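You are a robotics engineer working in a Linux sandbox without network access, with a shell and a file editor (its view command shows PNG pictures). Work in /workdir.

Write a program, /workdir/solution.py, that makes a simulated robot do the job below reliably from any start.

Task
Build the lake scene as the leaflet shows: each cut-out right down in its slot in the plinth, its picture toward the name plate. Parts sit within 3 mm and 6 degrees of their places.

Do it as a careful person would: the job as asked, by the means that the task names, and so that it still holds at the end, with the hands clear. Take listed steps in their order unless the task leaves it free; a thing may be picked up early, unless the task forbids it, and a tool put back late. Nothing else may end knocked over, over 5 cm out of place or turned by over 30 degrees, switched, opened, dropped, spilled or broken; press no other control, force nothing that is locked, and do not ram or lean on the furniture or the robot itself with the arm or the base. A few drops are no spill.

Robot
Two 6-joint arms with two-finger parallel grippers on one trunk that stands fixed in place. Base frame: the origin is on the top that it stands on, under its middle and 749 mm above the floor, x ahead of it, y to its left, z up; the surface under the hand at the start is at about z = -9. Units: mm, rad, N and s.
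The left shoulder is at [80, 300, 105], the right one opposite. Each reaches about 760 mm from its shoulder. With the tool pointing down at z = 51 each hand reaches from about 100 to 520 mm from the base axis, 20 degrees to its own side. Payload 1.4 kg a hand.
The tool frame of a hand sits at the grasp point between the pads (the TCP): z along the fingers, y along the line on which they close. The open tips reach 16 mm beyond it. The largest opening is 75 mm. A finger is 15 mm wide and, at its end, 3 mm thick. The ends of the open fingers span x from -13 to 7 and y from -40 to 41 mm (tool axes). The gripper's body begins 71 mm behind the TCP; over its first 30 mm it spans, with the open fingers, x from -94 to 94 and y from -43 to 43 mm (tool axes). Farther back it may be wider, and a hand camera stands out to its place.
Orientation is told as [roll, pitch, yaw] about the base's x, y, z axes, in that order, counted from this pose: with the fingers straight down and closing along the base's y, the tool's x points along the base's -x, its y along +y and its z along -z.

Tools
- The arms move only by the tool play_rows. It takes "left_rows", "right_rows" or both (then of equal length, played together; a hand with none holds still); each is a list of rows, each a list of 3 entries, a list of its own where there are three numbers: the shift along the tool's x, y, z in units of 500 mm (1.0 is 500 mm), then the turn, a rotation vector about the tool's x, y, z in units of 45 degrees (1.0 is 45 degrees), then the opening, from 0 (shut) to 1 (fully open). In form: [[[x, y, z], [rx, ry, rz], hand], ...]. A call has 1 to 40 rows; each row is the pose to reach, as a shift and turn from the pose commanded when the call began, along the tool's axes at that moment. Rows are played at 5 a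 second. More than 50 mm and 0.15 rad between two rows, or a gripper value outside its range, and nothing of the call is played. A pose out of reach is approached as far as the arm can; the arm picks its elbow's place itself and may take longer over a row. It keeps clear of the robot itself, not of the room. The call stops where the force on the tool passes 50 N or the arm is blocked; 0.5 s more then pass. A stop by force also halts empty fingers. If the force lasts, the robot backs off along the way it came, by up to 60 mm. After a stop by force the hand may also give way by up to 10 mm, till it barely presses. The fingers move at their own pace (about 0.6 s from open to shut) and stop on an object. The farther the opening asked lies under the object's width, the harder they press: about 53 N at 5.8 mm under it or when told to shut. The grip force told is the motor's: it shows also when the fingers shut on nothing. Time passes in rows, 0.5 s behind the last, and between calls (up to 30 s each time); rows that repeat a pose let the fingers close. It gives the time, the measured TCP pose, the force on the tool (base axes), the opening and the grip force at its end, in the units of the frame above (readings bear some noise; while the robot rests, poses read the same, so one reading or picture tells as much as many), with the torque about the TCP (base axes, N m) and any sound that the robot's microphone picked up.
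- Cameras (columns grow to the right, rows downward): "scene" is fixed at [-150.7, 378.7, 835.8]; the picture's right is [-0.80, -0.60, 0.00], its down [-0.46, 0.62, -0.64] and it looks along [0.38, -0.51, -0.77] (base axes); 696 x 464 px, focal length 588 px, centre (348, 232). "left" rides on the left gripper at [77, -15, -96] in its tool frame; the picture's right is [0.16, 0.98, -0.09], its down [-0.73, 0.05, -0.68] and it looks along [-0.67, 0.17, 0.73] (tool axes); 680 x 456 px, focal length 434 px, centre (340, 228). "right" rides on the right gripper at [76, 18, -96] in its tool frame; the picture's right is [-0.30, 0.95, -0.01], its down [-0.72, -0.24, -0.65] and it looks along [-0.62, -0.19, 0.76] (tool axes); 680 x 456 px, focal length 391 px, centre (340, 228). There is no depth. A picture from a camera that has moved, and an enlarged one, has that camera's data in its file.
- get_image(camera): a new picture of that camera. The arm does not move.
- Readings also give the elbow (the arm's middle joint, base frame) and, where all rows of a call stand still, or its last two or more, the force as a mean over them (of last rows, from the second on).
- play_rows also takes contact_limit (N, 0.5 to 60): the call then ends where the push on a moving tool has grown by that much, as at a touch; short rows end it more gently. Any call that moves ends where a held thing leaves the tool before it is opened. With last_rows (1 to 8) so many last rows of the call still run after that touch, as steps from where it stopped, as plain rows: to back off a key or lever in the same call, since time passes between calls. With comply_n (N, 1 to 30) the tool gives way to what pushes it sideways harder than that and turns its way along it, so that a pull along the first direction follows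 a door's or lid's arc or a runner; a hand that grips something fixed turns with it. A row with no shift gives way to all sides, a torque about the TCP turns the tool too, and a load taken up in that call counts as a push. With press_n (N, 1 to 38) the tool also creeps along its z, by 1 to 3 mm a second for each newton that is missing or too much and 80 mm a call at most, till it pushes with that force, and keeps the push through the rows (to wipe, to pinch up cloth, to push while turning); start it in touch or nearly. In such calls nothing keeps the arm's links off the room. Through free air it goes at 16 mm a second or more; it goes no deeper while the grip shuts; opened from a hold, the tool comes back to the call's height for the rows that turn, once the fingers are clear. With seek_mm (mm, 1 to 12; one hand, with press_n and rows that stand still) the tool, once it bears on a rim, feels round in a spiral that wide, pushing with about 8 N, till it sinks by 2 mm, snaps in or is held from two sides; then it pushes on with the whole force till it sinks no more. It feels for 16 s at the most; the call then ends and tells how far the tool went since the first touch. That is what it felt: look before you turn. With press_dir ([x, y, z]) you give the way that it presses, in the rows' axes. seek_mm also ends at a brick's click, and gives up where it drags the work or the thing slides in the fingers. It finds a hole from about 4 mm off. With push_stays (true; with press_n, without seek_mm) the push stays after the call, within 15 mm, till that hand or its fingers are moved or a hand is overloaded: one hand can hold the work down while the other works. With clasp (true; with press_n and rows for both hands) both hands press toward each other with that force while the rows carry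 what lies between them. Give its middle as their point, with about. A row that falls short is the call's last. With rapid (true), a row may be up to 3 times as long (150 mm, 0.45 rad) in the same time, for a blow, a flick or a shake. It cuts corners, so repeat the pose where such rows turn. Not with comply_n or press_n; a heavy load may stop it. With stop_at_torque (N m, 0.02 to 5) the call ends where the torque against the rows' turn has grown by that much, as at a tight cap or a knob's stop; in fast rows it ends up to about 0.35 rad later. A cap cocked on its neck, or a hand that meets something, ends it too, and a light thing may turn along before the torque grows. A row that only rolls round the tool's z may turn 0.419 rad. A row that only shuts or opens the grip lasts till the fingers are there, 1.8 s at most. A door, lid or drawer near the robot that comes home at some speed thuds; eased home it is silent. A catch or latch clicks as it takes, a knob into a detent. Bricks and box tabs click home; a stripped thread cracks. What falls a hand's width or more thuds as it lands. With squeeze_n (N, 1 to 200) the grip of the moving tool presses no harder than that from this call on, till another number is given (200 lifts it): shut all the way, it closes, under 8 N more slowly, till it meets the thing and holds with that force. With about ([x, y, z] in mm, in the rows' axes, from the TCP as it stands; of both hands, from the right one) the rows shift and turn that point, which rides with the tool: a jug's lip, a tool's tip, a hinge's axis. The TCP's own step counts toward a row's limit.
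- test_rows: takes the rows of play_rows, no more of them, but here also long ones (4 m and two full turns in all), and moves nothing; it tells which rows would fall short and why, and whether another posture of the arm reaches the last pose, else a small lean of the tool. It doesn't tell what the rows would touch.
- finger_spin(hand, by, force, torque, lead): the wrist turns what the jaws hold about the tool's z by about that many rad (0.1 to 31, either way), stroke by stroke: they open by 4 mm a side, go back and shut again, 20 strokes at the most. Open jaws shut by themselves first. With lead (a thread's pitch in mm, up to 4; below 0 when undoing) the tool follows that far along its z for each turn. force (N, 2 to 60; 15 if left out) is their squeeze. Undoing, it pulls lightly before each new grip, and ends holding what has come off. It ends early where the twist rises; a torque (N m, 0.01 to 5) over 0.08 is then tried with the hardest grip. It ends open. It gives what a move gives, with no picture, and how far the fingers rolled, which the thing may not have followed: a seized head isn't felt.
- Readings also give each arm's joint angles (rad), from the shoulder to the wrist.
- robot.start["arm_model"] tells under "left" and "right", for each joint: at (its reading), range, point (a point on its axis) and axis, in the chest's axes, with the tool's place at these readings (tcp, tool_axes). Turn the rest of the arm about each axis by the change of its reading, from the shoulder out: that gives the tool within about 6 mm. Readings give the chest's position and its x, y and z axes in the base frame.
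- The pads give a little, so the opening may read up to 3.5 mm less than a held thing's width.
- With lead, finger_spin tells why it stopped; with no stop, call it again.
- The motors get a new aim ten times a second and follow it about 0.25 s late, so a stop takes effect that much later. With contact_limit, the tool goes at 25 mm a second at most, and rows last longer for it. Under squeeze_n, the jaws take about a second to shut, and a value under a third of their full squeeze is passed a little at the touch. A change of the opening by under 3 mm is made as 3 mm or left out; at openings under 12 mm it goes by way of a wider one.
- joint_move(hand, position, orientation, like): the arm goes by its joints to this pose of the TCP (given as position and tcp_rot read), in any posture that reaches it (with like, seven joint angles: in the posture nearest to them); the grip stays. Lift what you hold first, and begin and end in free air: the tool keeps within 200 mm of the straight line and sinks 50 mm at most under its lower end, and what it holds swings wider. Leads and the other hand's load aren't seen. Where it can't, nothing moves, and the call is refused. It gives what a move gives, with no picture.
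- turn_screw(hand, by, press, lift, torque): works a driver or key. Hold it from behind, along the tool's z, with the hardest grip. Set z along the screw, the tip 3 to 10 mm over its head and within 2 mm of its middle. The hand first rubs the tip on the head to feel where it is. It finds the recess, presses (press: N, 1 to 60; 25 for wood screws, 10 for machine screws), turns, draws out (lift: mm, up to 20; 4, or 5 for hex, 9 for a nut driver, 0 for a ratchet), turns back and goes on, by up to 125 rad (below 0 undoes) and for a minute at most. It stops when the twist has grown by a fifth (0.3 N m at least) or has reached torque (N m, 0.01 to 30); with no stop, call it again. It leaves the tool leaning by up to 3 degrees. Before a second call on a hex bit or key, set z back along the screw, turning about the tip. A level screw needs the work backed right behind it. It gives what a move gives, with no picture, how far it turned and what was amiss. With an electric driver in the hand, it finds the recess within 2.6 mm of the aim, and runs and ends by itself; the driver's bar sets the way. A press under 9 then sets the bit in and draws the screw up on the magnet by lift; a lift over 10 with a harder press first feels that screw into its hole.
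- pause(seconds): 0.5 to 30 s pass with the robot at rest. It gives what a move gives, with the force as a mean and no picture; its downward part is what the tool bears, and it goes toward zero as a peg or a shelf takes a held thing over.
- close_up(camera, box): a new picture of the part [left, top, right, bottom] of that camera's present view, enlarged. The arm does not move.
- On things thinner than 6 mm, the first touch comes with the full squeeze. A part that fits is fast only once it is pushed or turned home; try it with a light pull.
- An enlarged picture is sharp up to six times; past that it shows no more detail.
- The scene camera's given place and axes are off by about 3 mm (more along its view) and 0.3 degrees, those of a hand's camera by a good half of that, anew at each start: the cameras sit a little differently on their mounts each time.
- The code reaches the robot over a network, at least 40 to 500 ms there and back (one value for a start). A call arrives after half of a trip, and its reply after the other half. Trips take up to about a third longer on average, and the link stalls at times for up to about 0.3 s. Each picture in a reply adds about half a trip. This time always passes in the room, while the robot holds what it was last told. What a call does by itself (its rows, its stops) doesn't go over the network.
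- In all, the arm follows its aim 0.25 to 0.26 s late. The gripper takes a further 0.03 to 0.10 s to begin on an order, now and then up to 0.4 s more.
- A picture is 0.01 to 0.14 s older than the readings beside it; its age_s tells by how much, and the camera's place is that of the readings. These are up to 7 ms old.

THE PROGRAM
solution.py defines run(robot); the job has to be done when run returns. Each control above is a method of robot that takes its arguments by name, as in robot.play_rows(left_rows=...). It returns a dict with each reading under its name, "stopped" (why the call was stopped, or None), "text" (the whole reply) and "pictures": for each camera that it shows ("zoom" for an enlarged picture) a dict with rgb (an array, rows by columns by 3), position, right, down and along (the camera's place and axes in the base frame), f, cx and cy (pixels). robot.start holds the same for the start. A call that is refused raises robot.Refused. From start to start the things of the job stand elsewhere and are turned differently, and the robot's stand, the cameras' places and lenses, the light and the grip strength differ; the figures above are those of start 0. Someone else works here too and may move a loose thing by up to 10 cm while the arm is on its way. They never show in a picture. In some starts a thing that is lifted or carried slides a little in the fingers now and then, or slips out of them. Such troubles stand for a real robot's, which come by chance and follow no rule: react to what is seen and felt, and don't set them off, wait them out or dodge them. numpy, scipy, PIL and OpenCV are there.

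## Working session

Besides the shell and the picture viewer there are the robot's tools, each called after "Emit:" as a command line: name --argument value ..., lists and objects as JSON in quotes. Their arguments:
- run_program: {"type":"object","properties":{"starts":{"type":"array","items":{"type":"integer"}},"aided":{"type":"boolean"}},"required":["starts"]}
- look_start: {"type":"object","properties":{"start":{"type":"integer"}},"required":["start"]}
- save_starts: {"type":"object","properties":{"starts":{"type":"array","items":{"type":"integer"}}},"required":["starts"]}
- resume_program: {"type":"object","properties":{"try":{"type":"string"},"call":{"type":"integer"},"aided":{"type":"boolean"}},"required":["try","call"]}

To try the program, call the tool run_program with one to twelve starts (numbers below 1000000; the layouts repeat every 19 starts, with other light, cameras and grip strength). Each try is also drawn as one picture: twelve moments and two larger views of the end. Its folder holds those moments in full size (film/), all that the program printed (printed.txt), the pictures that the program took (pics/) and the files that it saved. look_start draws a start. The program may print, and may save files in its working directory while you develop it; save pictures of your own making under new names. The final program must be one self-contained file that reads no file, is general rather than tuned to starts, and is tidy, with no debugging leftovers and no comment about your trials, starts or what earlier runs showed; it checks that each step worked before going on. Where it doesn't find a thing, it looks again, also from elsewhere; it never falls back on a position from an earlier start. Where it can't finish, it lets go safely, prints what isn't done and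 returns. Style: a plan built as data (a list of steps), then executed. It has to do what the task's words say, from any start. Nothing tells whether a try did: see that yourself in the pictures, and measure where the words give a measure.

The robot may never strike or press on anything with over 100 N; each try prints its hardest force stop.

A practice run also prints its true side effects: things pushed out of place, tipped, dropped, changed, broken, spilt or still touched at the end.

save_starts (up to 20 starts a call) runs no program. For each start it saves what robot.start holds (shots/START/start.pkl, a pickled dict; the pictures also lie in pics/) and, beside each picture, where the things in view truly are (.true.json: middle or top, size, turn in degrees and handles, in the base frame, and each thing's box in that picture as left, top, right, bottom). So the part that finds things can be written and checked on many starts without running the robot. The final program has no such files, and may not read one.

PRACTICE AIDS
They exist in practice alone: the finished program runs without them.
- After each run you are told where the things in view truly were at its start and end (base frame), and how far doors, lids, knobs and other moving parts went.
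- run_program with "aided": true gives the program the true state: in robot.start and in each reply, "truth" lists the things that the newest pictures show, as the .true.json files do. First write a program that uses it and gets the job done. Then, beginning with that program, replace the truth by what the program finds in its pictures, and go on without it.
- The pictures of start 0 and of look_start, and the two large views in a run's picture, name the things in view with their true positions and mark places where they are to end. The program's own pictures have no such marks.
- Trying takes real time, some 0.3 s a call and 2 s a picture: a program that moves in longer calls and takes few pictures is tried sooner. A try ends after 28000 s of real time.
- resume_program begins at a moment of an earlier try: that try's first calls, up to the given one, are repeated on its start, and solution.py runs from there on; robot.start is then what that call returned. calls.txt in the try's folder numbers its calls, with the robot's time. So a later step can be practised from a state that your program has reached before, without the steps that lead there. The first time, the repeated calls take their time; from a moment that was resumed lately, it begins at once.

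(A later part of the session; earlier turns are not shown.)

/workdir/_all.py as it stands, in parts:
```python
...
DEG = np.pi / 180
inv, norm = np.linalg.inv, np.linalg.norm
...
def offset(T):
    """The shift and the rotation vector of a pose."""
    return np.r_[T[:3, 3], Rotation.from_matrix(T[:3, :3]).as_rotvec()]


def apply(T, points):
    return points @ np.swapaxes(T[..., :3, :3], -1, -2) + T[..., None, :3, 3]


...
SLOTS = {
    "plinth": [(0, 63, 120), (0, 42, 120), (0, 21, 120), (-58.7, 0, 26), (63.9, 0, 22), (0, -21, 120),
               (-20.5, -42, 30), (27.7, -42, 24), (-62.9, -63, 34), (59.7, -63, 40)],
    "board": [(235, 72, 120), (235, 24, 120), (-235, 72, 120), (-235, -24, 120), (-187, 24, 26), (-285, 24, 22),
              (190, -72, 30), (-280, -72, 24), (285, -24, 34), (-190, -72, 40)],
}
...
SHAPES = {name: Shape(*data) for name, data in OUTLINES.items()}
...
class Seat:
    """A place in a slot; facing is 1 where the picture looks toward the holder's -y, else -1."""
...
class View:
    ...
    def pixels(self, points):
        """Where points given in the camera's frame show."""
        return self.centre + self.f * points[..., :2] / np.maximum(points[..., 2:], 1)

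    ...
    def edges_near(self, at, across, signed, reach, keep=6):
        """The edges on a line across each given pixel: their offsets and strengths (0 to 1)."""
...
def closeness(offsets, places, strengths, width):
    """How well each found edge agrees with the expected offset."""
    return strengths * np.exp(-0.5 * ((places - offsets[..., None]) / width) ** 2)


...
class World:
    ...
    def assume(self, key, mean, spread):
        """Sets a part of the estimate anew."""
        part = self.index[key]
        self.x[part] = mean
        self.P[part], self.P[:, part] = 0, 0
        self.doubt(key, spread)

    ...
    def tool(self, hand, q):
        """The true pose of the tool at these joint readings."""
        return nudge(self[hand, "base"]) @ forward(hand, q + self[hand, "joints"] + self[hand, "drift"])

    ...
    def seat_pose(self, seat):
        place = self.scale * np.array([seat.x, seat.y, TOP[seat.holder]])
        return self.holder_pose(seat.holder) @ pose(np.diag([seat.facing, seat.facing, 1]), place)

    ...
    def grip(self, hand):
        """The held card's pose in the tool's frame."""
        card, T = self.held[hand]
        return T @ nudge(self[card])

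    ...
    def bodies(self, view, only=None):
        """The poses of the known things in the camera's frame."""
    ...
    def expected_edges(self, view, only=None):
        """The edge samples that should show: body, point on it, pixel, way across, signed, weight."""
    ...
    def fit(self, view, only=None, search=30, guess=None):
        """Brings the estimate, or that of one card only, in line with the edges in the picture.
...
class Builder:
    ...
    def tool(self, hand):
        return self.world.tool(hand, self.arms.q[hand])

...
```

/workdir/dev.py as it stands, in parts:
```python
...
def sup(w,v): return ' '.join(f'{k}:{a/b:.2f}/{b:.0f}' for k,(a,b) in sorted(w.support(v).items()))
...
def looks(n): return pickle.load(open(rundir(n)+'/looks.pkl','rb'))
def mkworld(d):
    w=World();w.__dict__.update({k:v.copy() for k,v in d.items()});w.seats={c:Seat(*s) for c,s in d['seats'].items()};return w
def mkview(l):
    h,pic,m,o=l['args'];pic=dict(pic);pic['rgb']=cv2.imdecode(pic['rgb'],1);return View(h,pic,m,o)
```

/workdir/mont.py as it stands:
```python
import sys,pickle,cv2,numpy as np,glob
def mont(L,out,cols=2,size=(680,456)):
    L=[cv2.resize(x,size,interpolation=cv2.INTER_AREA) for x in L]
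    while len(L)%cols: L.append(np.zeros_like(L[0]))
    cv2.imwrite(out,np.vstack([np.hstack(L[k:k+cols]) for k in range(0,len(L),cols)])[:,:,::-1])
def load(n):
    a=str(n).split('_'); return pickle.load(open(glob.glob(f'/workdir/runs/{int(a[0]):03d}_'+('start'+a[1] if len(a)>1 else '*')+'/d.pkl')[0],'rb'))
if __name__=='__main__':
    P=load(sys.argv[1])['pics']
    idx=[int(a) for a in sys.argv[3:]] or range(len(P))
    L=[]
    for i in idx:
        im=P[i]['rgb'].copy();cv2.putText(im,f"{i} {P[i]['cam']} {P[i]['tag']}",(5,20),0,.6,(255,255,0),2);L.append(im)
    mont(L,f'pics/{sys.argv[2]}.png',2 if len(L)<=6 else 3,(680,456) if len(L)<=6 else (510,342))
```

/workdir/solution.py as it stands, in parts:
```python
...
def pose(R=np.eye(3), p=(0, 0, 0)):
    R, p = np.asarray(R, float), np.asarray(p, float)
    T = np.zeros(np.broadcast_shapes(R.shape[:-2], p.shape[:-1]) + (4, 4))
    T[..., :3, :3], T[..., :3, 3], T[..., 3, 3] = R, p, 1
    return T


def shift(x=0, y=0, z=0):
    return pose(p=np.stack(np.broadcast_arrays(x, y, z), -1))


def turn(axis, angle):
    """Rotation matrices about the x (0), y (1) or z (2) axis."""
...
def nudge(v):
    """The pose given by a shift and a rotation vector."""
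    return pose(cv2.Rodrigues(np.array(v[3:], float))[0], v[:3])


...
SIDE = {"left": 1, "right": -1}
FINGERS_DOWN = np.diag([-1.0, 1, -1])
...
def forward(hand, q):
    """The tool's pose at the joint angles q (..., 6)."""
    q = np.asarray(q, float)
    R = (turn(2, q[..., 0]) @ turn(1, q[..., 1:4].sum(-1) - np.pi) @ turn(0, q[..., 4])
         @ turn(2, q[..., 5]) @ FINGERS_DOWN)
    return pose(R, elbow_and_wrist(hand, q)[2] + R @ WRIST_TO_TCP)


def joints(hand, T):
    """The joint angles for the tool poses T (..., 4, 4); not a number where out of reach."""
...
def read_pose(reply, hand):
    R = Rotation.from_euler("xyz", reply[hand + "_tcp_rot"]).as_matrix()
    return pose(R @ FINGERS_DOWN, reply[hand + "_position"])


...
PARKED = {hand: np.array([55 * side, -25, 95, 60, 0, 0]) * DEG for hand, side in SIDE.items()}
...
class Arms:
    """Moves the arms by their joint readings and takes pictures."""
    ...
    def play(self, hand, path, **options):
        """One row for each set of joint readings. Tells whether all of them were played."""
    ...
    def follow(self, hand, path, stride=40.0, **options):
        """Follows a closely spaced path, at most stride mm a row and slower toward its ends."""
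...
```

View /workdir/pics/m1.png

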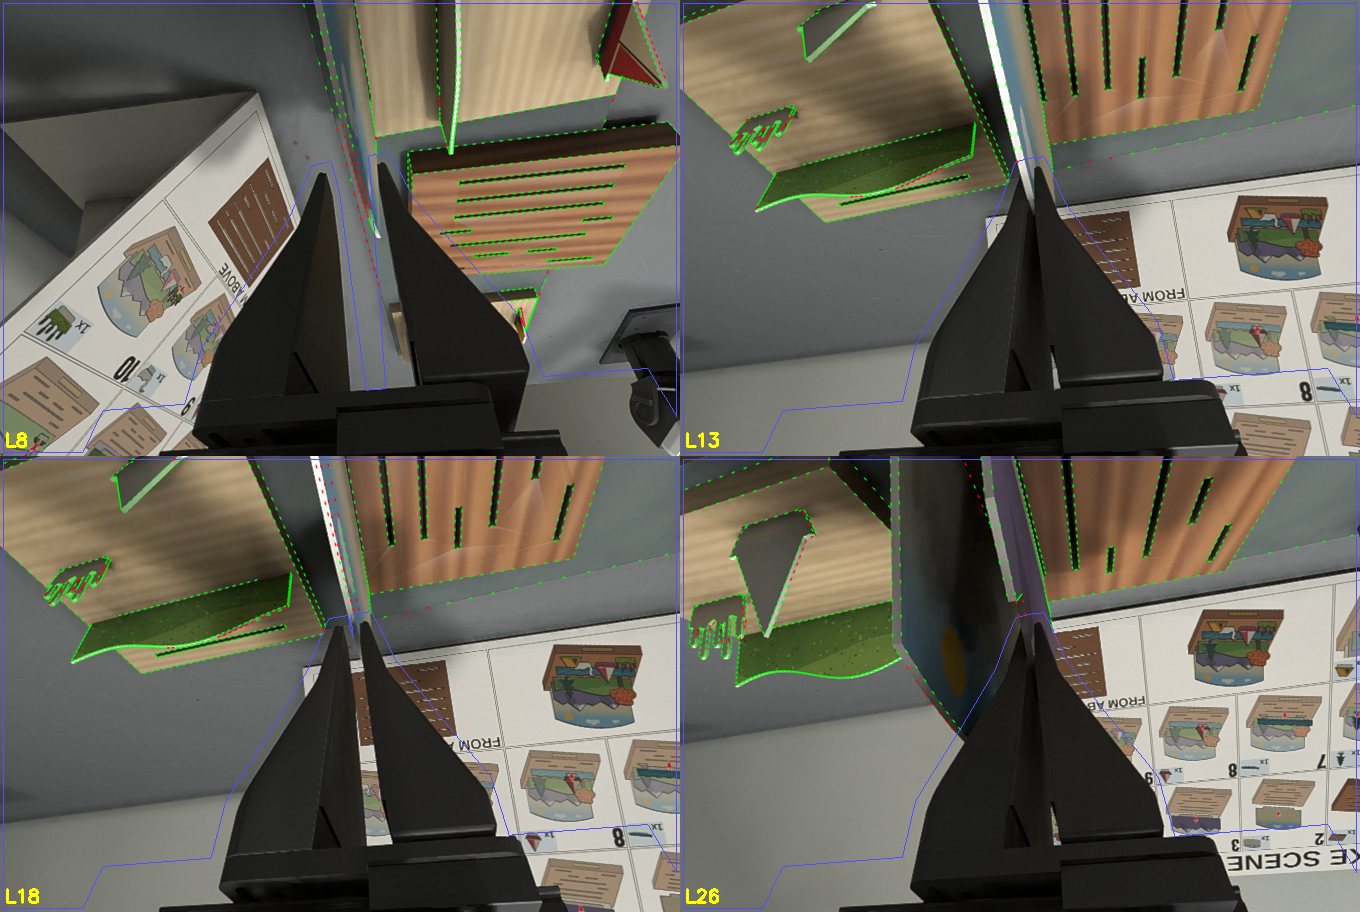

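```bash
cd /workdir && cat > t_res.py <<'EOF'
from dev import *
# residuals of the held card's edges in mm across the card
L=looks(sys.argv[1])
for i in map(int,sys.argv[2:]):
    l=L[i];v=mkview(l);w=mkworld(l['after']);h=v.hand;c=w.held[h][0]
    w.assume(c,0,[.01,.5,.01,.5*DEG,1e-4,.5*DEG]);w.fit(v,only=c)
    n,pts,at,ac,sg,wt=w.expected_edges(v,c);pl,st=v.edges_near(at,ac,sg,5);k=closeness(np.zeros(len(at)),pl,st,2).argmax(1);r=pl[np.arange(len(k)),k]
    T=w.bodies(v,c)[c];g=np.sum((v.pixels(apply(T,w.scale*pts+(0,1,0)))-at)*ac,1)
    print(i,c,'s %.3f'%w.scale,w[c]/[1,1,1,DEG,DEG,DEG],sup(w,v),'cam',inv(T)[:3,3])
    for y in(-1,1): print('  y',y,' '.join(f'({p[0]:.0f},{p[2]:.0f}){e:.2f}' for p,e in list(zip(pts[pts[:,1]==y],(r/g)[pts[:,1]==y]))[::3]))
    seat=Seat('plinth',*SLOTS['plinth'][list(SHAPES).index(c)][:2],1)
    print('  at',offset(inv(w.seat_pose(seat))@w.tool(h,v.q)@w.grip(h))/[1,1,1,DEG,DEG,DEG])
EOF
python3 t_res.py 14 14 16 29 30 43
```

```text
14 sky s 1.001 [-0.   -0.19 -0.   -0.22 -0.   -0.02] board:0.91/164 boat:0.94/34 hill:0.80/72 plinth:0.89/131 reed:0.71/58 sky:0.92/40 cam [ 85.56 -14.08 201.41]
  y -1 (51,111)-0.18 (37,114)-0.18 (24,116)-0.18 (-88,14)0.01 (-88,2)0.07 (-78,0)-0.03 (-66,0)-0.01 (-60,-7)0.05 (-52,-11)-0.02 (-40,-11)-0.02 (-28,-11)-0.03 (-16,-11)-0.04 (-4,-11)-0.09
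  y 1 (51,111)0.10 (37,114)0.20 (24,116)0.24
  at [-2.26  0.33 14.63  0.09  0.97  0.3 ]
16 sky s 1.003 [ 0.    0.19  0.   -0.14 -0.    0.04] board:0.90/156 boat:0.92/40 hill:0.80/75 plinth:0.86/136 reed:0.66/61 sky:0.87/24 cam [ 85.68 -14.19 201.09]
  y -1 (51,111)-0.11 (37,114)-0.17 (24,116)-0.22 (-88,10)0.35 (-86,0)0.31 (-74,0)-0.09 (-62,0)-0.08
  y 1 (51,111)0.19 (37,114)0.23 (24,116)0.19
  at [-4.48 -0.37  0.73 -0.51  2.06  0.09]
29 mountain s 0.997 [ 0.    0.11 -0.   -0.27  0.   -0.16] board:0.94/65 boat:0.76/52 hill:0.77/51 mountain:0.84/46 plinth:0.83/134 reed:0.75/70 sky:0.77/38 cam [155.26 -13.56 114.2 ]
  y -1 (88,42)-0.11 (86,53)-0.12 (78,61)-0.13 (68,67)-0.25 (60,61)-0.10 (-88,10)0.31 (-86,0)-0.45 (-74,0)0.28 (-62,0)0.27 (-59,-10)0.03 (-48,-11)-0.12 (-36,-11)-0.10 (-24,-11)-0.10 (-12,-11)-0.12 (0,-11)-0.09 (12,-11)-0.07 (24,-11)-0.10 (36,-11)-0.10
  y 1 (88,42)0.16 (86,53)0.21 (78,61)0.13 (57,61)0.99
  at [-3.35  0.22 15.36  0.2   1.09  0.3 ]
30 mountain s 0.997 [ 0.    0.32  0.   -0.08  0.   -0.18] board:0.91/69 boat:0.75/53 hill:0.77/49 mountain:0.77/30 plinth:0.82/140 reed:0.73/65 sky:0.75/40 cam [155.28 -13.29 114.24]
  y -1 (88,42)-0.15 (86,53)-0.15 (78,61)-0.10 (68,67)-0.19 (60,61)-0.12 (-88,6)0.25 (-82,0)0.20 (-70,0)0.14 (-60,-2)0.34 (-56,-11)-0.13
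  y 1 (88,42)0.10 (86,53)0.20 (78,61)0.15 (57,61)0.93
  at [-4.55  0.08  9.17  0.    1.75  0.24]
43 mountain s 0.997 [ 0.    0.34  0.   -0.08  0.   -0.2 ] board:0.94/58 boat:0.74/54 hill:0.81/54 mountain:0.77/29 plinth:0.81/141 reed:0.70/42 sky:0.78/38 cam [155.24 -13.23 114.15]
  y -1 (88,42)-0.13 (86,53)-0.16 (78,61)-0.13 (68,67)0.26 (60,61)0.12 (-88,6)0.18 (-82,0)0.20 (-70,0)0.17 (-60,-2)0.31
  y 1 (88,42)0.12 (86,53)0.16 (78,61)0.14 (57,61)1.45
  at [-3.28  0.03  8.84  0.08  1.85  0.03]
```

```bash
cd /workdir && cat > src/e6.py <<'EOF'
np.set_printoptions(precision=2,suppress=True,linewidth=200)
def dbg_play(*a): pass
def run(robot):
    A=Arms(robot);rng=np.random.default_rng(0);f=open('log.txt','w')
    for h in SIDE:
        q=A.q[h];A.follow(h,np.linspace(q,q-[0,28*DEG,0,0,0,0],30));A.opening[h]=0
        A.follow(h,np.linspace(A.q[h],PARKED[h],60))
    for h in SIDE:
        T0=pose(turn(2,-SIDE[h]*.5)@FINGERS_DOWN,(280,-60,140))
        A.follow(h,np.linspace(A.q[h],joints(h,T0)-[0,.3,0,0,0,0],60));A.follow(h,np.linspace(A.q[h],joints(h,T0),60))
        for mode in('one','hop','hopall','ring'):
            E=[];D=[];Q=[]
            for k in range(10):
                T=shift(*rng.normal(0,.7,3))@T0@nudge([0,0,0,*rng.normal(0,.2*DEG,3)]);q=joints(h,T);d=joints(h,shift(z=6)@T)-q
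                if mode=='hopall': d=np.where(abs(d)<.6*DEG,np.where(d<-.1*DEG,-1,1)*.6*DEG,d)
                if mode=='ring': d=np.where(d<-.1*DEG,-1,1)*.4*DEG
                path=q+np.outer(dict(one=[0],hop=[1,1,.6,.3,0],hopall=[1,1,.6,.3,0],ring=[1,1,-.7,-.7,.45,.45,-.25,-.25,0])[mode],d)
                A.play(h,path);e=offset(inv(T)@forward(h,A.q[h]))/[1,1,1,DEG,DEG,DEG]
                if k%2:
                    A.reply=robot.pause(seconds=.5);q2=joints(h,read_pose(A.reply,h));D.append(offset(inv(forward(h,A.q[h]))@forward(h,q2))/[1,1,1,DEG,DEG,DEG]);A.q[h]=q2
                if k: E.append(e);Q.append((A.q[h]-q)/DEG)
            print(h,mode,'rms',np.sqrt(np.mean(np.square(E),0)),'q',np.sqrt(np.mean(np.square(Q),0)),'creep',np.sqrt(np.mean(np.square(D),0))[:3],file=f)
        A.follow(h,np.linspace(A.q[h],joints(h,T0)-[0,.3,0,0,0,0],60));A.follow(h,np.linspace(A.q[h],PARKED[h],60))
EOF
cat p/[a-f]_*.py src/e6.py > solution.py
```

```text
(no output)
```

Emit:
run_program --starts '[5]' --aided true

```text
start 5: the program crashed; ended at 11 s after 4 calls; force stops 0; side effects: none; picture: runs/015_start5/film.png
truly, at the start (base frame, mm): slotted plinth middle [271.0, -109.0, 17.0], turned 171.0 degrees; sky cut-out middle [368.0, -327.0, 72.0], turned -95.0 degrees; mountain cut-out middle [410.0, 140.0, 56.0], turned -95.0 degrees; hill cut-out middle [319.0, -323.0, 39.0], turned -95.0 degrees; maple cut-out middle [359.0, 96.0, 60.0], turned -95.0 degrees; pine cut-out middle [366.0, 193.0, 55.0], turned 85.0 degrees; lake cut-out middle [314.0, 149.0, 26.0], turned 85.0 degrees; boat cut-out middle [228.0, -269.0, 44.0], turned 85.0 degrees; swan cut-out middle [271.0, 199.0, 34.0], turned -95.0 degrees; reed cut-out middle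 [266.0, -368.0, 34.0], turned 85.0 degrees; tent cut-out middle [262.0, 108.0, 29.0], turned 85.0 degrees; lake scene work board middle [316.0, -87.0, 6.0], turned -95.0 degrees; lake scene leaflet middle [586.0, -81.0, 136.0], turned -100.0 degrees
truly, at the end (base frame, mm): slotted plinth middle [271.0, -109.0, 17.0], turned 171.0 degrees; sky cut-out middle [368.0, -327.0, 72.0], turned -95.0 degrees; mountain cut-out middle [410.0, 140.0, 56.0], turned -95.0 degrees; hill cut-out middle [319.0, -323.0, 39.0], turned -95.0 degrees; maple cut-out middle [359.0, 96.0, 60.0], turned -95.0 degrees; pine cut-out middle [366.0, 193.0, 55.0], turned 85.0 degrees; lake cut-out middle [314.0, 149.0, 26.0], turned 85.0 degrees; boat cut-out middle [228.0, -269.0, 44.0], turned 85.0 degrees; swan cut-out middle [271.0, 199.0, 34.0], turned -95.0 degrees; reed cut-out middle [266.0, -368.0, 34.0], turned 85.0 degrees; tent cut-out middle [262.0, 108.0, 29.0], turned 85.0 degrees; label feeder middle [95.0, -760.0, 32.0], turned -95.0 degrees
Traceback (most recent call last):
  File "solution.py", line 941, in run
    A.follow(h,np.linspace(A.q[h],joints(h,T0)-[0,.3,0,0,0,0],60));A.follow(h,np.linspace(A.q[h],joints(h,T0),60))
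    ~~~~~~~~^^^^^^^^^^^^^^^^^^^^^^^^^^^^^^^^^^^^^^^^^^^^^^^^^^^^^^
  File "solution.py", line 917, in follow
    ticks = np.linspace(0, count[-1], int(count[-1]) + 2)[1:]
                                      ~~~^^^^^^^^^^^
ValueError: cannot convert float NaN to integer
```

```bash
cd /workdir && cat runs/015_start5/log.txt
```

```text
(no output)
```

```bash
cd /workdir && ls && wc -l p/*.py && cat mk.sh lg.sh && cat p/a_geo.py p/b_things.py
```

```text
_all.py
an0.py
an1.py
an2.py
an3.py
an4.py
cal.pkl
dev.py
lg.sh
mk.sh
mont.py
p
pics
rect.py
runs
shots
sl.py
solution.py
src
start0
t_find.py
t_res.py
t_route.py
trc.py
  108 p/a_geo.py
  122 p/b_things.py
  315 p/c_vis.py
  136 p/d_find.py
  198 p/e_plan.py
   52 p/f_arms.py
  250 p/g_job.py
 1181 total
#!/bin/bash
# mk.sh [final]
cd /workdir
if [ "$1" = final ]; then for f in p/[a-z]_*.py; do cat $f; echo; done | grep -v '#DBG' | sed -e :a -e '/^\n*$/{$d;N;ba' -e '}' > solution.py
else (for f in p/[a-z]_*.py; do cat $f; echo; done; cat src/dbg.py) > solution.py; fi
python3 -c "import ast;ast.parse(open('solution.py').read())"; wc -l solution.py
#!/bin/bash
# lg.sh RUN_START from-pattern nlines
f=$(ls -d /workdir/runs/$(printf %03d ${1%_*})_start${1#*_})/log.txt
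grep -m1 -A${3:-40} -E -- "$2" $f | sed -E "s/ +/ /g; s/\[ /[/g; s/ \]/]/g; s/\{'contact_limit': ([0-9]+)\}/CL\1/; s/-0\.([] ])/0\1/g; s/\.([] ])/\1/g; s/(^|[^0-9])0\./\1./g; s/ dB \[[-.0-9 ]{1,11}\]//" | cut -c1-${4:-200}
"""Builds the lake scene: takes each cut-out from its rack and stands it in its slot in the plinth."""
import itertools
from dataclasses import dataclass

import cv2
import numpy as np
from scipy.spatial.transform import Rotation

# ---------------------------------------------------------------- geometry (mm, rad)

DEG = np.pi / 180
inv, norm = np.linalg.inv, np.linalg.norm


def pose(R=np.eye(3), p=(0, 0, 0)):
    R, p = np.asarray(R, float), np.asarray(p, float)
    T = np.zeros(np.broadcast_shapes(R.shape[:-2], p.shape[:-1]) + (4, 4))
    T[..., :3, :3], T[..., :3, 3], T[..., 3, 3] = R, p, 1
    return T


def shift(x=0, y=0, z=0):
    return pose(p=np.stack(np.broadcast_arrays(x, y, z), -1))


def turn(axis, angle):
    """Rotation matrices about the x (0), y (1) or z (2) axis."""
    i, j = (axis + 1) % 3, (axis + 2) % 3
    R = np.zeros(np.shape(angle) + (3, 3))
    R[..., axis, axis] = 1
    R[..., i, i] = R[..., j, j] = np.cos(angle)
    R[..., j, i] = np.sin(angle)
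    R[..., i, j] = -R[..., j, i]
    return R


def nudge(v):
    """The pose given by a shift and a rotation vector."""
    return pose(cv2.Rodrigues(np.array(v[3:], float))[0], v[:3])


def offset(T):
    """The shift and the rotation vector of a pose."""
    return np.r_[T[:3, 3], Rotation.from_matrix(T[:3, :3]).as_rotvec()]


def apply(T, points):
    return points @ np.swapaxes(T[..., :3, :3], -1, -2) + T[..., None, :3, 3]


def box_distance(points, low, high):
    beyond = np.maximum(low - points, points - high)
    return norm(np.maximum(beyond, 0), axis=-1) + np.minimum(beyond.max(-1), 0)


# ---------------------------------------------------------------- the robot

SIDE = {"left": 1, "right": -1}
FINGERS_DOWN = np.diag([-1.0, 1, -1])
UPPER_ARM, FOREARM, ELBOW_BEND, WRIST_LINK = 264.0, 252.3, 0.240, 74.0
WRIST_TO_TCP = np.array([44.1, 0, 166.3])


def elbow_and_wrist(hand, q):
    """The elbow, the forearm's end and the wrist at the joint angles q (..., 6)."""
    swing, shoulder, elbow, wrist = np.moveaxis(q, -1, 0)[:4]
    out, up, points = 20.0, 105.0, []
    for length, slope in ((UPPER_ARM, shoulder), (FOREARM, shoulder + elbow - ELBOW_BEND),
                          (WRIST_LINK, shoulder + elbow + wrist)):
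        out, up = out + length * np.sin(slope), up + length * np.cos(slope)
        points.append(np.stack([60 + out * np.cos(swing), 300 * SIDE[hand] + out * np.sin(swing), up], -1))
    return points


def forward(hand, q):
    """The tool's pose at the joint angles q (..., 6)."""
    q = np.asarray(q, float)
    R = (turn(2, q[..., 0]) @ turn(1, q[..., 1:4].sum(-1) - np.pi) @ turn(0, q[..., 4])
         @ turn(2, q[..., 5]) @ FINGERS_DOWN)
    return pose(R, elbow_and_wrist(hand, q)[2] + R @ WRIST_TO_TCP)


def joints(hand, T):
    """The joint angles for the tool poses T (..., 4, 4); not a number where out of reach."""
    wrist = T[..., :3, 3] - T[..., :3, :3] @ WRIST_TO_TCP - (60, 300 * SIDE[hand], 105)
    swing = np.arctan2(wrist[..., 1], wrist[..., 0])
    M = turn(2, -swing) @ T[..., :3, :3] @ FINGERS_DOWN
    pitch = np.arctan2(M[..., 0, 2], M[..., 2, 2])
    out = np.hypot(wrist[..., 0], wrist[..., 1]) + WRIST_LINK * np.sin(pitch) - 20
    up = wrist[..., 2] + WRIST_LINK * np.cos(pitch)
    with np.errstate(invalid="ignore"):
        bend = np.arccos((out ** 2 + up ** 2 - UPPER_ARM ** 2 - FOREARM ** 2) / (2 * UPPER_ARM * FOREARM))
    shoulder = np.arctan2(out, up) - np.arctan2(FOREARM * np.sin(bend), UPPER_ARM + FOREARM * np.cos(bend))
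    elbow = bend + ELBOW_BEND
    return np.stack([swing, shoulder, elbow, np.pi + pitch - shoulder - elbow,
                     -np.arcsin(np.clip(M[..., 1, 2], -1, 1)), np.arctan2(M[..., 1, 0], M[..., 1, 1])], -1)


def read_pose(reply, hand):
    R = Rotation.from_euler("xyz", reply[hand + "_tcp_rot"]).as_matrix()
    return pose(R @ FINGERS_DOWN, reply[hand + "_position"])


# A finger, level by level: tool z, its back edge in x, its thickness. Its front edge is at x = 7.
FINGER = np.array([(16, -5, 3), (4, -15, 5.5), (-11, -30, 8.5), (-34, -53, 17), (-49, -75, 23),
                   (-54, -94, 25), (-71, -94, 25)], float)
PAD = np.array([1.0, 0, 10])    # the middle of the pads in the tool's frame

# ---------------------------------------------------------------- the kit, at its nominal size

def mirrored(half):
    return half + [(-x, z) for x, z in half[::-1] if x]


def banner(top, pieces):
    return [(88, 0)] + [(x, top(x)) for x in np.linspace(88, -88, pieces + 1)] + [(-88, 0)]


TAB_DEPTH = 11
# Each cut-out's tab width and its outline as seen from the front: x to the right, z up from its shoulders.
OUTLINES = {
    "sky": (120, banner(lambda x: 118 - 22 * (x / 88) ** 2, 20)),
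    "mountain": (120, [(88, 0), (88, 52), (70, 68), (58, 60), (34, 86), (14, 62), (2, 68), (-18, 54),
                       (-44, 76), (-68, 52), (-88, 60), (-88, 0)]),
    "hill": (120, banner(lambda x: 44 + 8 * np.cos(np.pi * (x + 20) / 77.5), 22)),
    "maple": (26, [(17, 0), (14, 5), (5, 9), (4.2, 43), (11.2, 49.2), (15.5, 48.8), (21.5, 50.5), (26.5, 55.5),
                   (28.7, 62), (28, 67.5), (24.5, 73), (19.3, 76), (20.7, 82.5), (18, 88.5), (13, 91.6),
                   (3, 93.5), (-9, 94.8), (-13, 94), (-17, 91), (-19.2, 85), (-17.7, 79), (-18.3, 75),
                   (-23.5, 72.7), (-27.5, 68), (-29, 62), (-28, 56.5), (-24, 51), (-17, 48), (-11.3, 48.5),
                   (-4.2, 43), (-5, 9), (-14, 5), (-17, 0)]),
    "pine": (22, mirrored([(14, 0), (12, 5), (4, 7), (4, 22), (20, 20), (10, 42), (16, 41), (7, 61), (11, 60),
                           (0, 86)])),
    "lake": (120, banner(lambda x: 24 + 1.5 * np.cos(2 * np.pi * (x - 7.3) / 28.3), 44)),
    "boat": (30, [(18, 0), (25, 15), (19.5, 15), (0.3, 62), (-21, 15), (-25, 15), (-18, 0)]),
    "swan": (24, [(17, 0), (22.6, 10), (24, 25), (12.5, 21), (1.7, 22.5), (-9, 14.2), (-11.4, 21), (-8, 30.3),
                  (-8, 35.2), (-9.5, 39.7), (-11.7, 40.8), (-15.5, 41.6), (-17.8, 41), (-26, 35), (-15.5, 35),
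                  (-14.6, 30.3), (-17.5, 22.6), (-17.7, 20), (-15.5, 10), (-13.7, 0)]),
    "reed": (34, [(21, 0), (23, 17), (22.9, 28), (20.5, 30), (18.1, 28), (17, 15), (12, 13), (13.4, 40),
                  (11, 42), (8.6, 40), (8.5, 17), (6, 19), (4.5, 18), (5, 31), (2.6, 33), (0.2, 31), (0.8, 15),
                  (-1.5, 13), (-6.5, 16), (-5.6, 37), (-8, 39), (-10.4, 37), (-9.5, 18), (-15, 16), (-15.3, 27),
                  (-17.7, 29), (-20.1, 27), (-19.5, 15.5), (-23, 15), (-21, 0)]),
    "tent": (40, [(26, 0), (22, 6), (13, 32), (-8.3, 32), (-26, 0)]),
}
WHITE_CARDS = {"swan"}    # the others have a coloured picture; all backs are plain
# The blocks of each holder, as their lowest and highest corners; z counts from the table.
BLOCKS = {
    "plinth": [((-98, -78, 9), (98, 78, 36))],
    "board": [((-327, -90, 9), (-143, 90, 24)), ((143, -90, 9), (327, 90, 24)), ((-335, -100, 0), (335, 100, 9))],
}
TOP = {"plinth": 36, "board": 24}
# Slots run along their holder's x: middle x, middle y, the widest tab that fits. The name plate is at -y.
SLOTS = {
    "plinth": [(0, 63, 120), (0, 42, 120), (0, 21, 120), (-58.7, 0, 26), (63.9, 0, 22), (0, -21, 120),
               (-20.5, -42, 30), (27.7, -42, 24), (-62.9, -63, 34), (59.7, -63, 40)],
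    "board": [(235, 72, 120), (235, 24, 120), (-235, 72, 120), (-235, -24, 120), (-187, 24, 26), (-285, 24, 22),
              (190, -72, 30), (-280, -72, 24), (285, -24, 34), (-190, -72, 40)],
}
MOUTH = {"plinth": (1.5, 2.05), "board": (3.0, 2.05)}   # spare length at each end, half width


def along(a, b, spacing):
    """Evenly spaced points between a and b, and the step from one to the next."""
    a, b = np.asarray(a, float), np.asarray(b, float)
    n = max(1, round(norm(b - a) / spacing))
    return a + (b - a) * ((np.arange(n) + 0.5) / n)[:, None], (b - a) / n


def edge(a, b, face, other_face, brighter=(0, 0, 0), spacing=5):
    """Samples of an edge: point, step, the normals of its two faces, the way to its brighter side."""
    points, step = along(a, b, spacing)
    return np.array([[p, step, face, other_face, brighter] for p in points], float)


def holder_edges(holder):
    edges, axes = [], np.eye(3)
    for corners in np.array(BLOCKS[holder], float):
        spacing = 7 if corners[1, 2] == TOP[holder] else 18    # the dark board shows less well than wood
        for k, m, n in itertools.product(range(3), (0, 1), (0, 1)):
            i, j = (k + 1) % 3, (k + 2) % 3
            ends = corners.copy()
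            ends[:, i], ends[:, j] = corners[m, i], corners[n, j]
            edges.append(edge(*ends, axes[i] * (2 * m - 1), axes[j] * (2 * n - 1), spacing=spacing))
    spare, half_width = MOUTH[holder]
    for x, y, tab in SLOTS[holder]:
        ring = [np.array([x + i * (tab / 2 + spare), y + j * half_width, TOP[holder]])
                for i, j in ((-1, -1), (1, -1), (1, 1), (-1, 1))]
        for k in range(4):
            a, b = ring[k], ring[(k + 1) % 4]
            edges.append(edge(a, b, axes[2], axes[2], np.cross(b - a, axes[2]) / norm(b - a), spacing=6))
    return np.concatenate(edges)


class Shape:
    """A cut-out, 2 mm thick, in its own frame; its picture faces -y."""

    def __init__(self, tab, outline):
        half = tab / 2
        self.tab = tab
        self.outline = np.array(outline + [(-half, 0), (-half, 2 - TAB_DEPTH), (2 - half, -TAB_DEPTH),
                                           (half - 2, -TAB_DEPTH), (half, 2 - TAB_DEPTH), (half, 0)], float)
        self.height = self.outline[:, 1].max()
        inside = np.zeros((720, 960), np.uint8)
        cv2.fillPoly(inside, [np.round((self.outline + (120, 40)) * 4).astype(np.int32)], 1)
        self.depths = (cv2.distanceTransform(inside, cv2.DIST_L2, 5)
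                       - cv2.distanceTransform(1 - inside, cv2.DIST_L2, 5)) / 4
        edges = []
        for (x0, z0), (x1, z1) in zip(self.outline, np.roll(self.outline, -1, 0)):
            rim = np.array([z1 - z0, 0, x0 - x1]) / np.hypot(x1 - x0, z1 - z0)
            for y in (-1, 1):
                edges.append(edge((x0, y, z0), (x1, y, z1), (0, y, 0), rim, (0, -y * (rim[2] > 0.3), 0), 4))
        self.edges = np.concatenate(edges)

    def depth(self, x, z):
        """How far inside the outline these places lie; below 0 outside."""
        return self.depths[np.clip((z + 40) * 4 + 0.5, 0, 719).astype(int),
                           np.clip((x + 120) * 4 + 0.5, 0, 959).astype(int)]


SHAPES = {name: Shape(*data) for name, data in OUTLINES.items()}
EDGES = {**{holder: holder_edges(holder) for holder in BLOCKS}, **{n: s.edges for n, s in SHAPES.items()}}


@dataclass(frozen=True)
class Seat:
    """A place in a slot; facing is 1 where the picture looks toward the holder's -y, else -1."""
    holder: str
    x: float
    y: float
    facing: int
```

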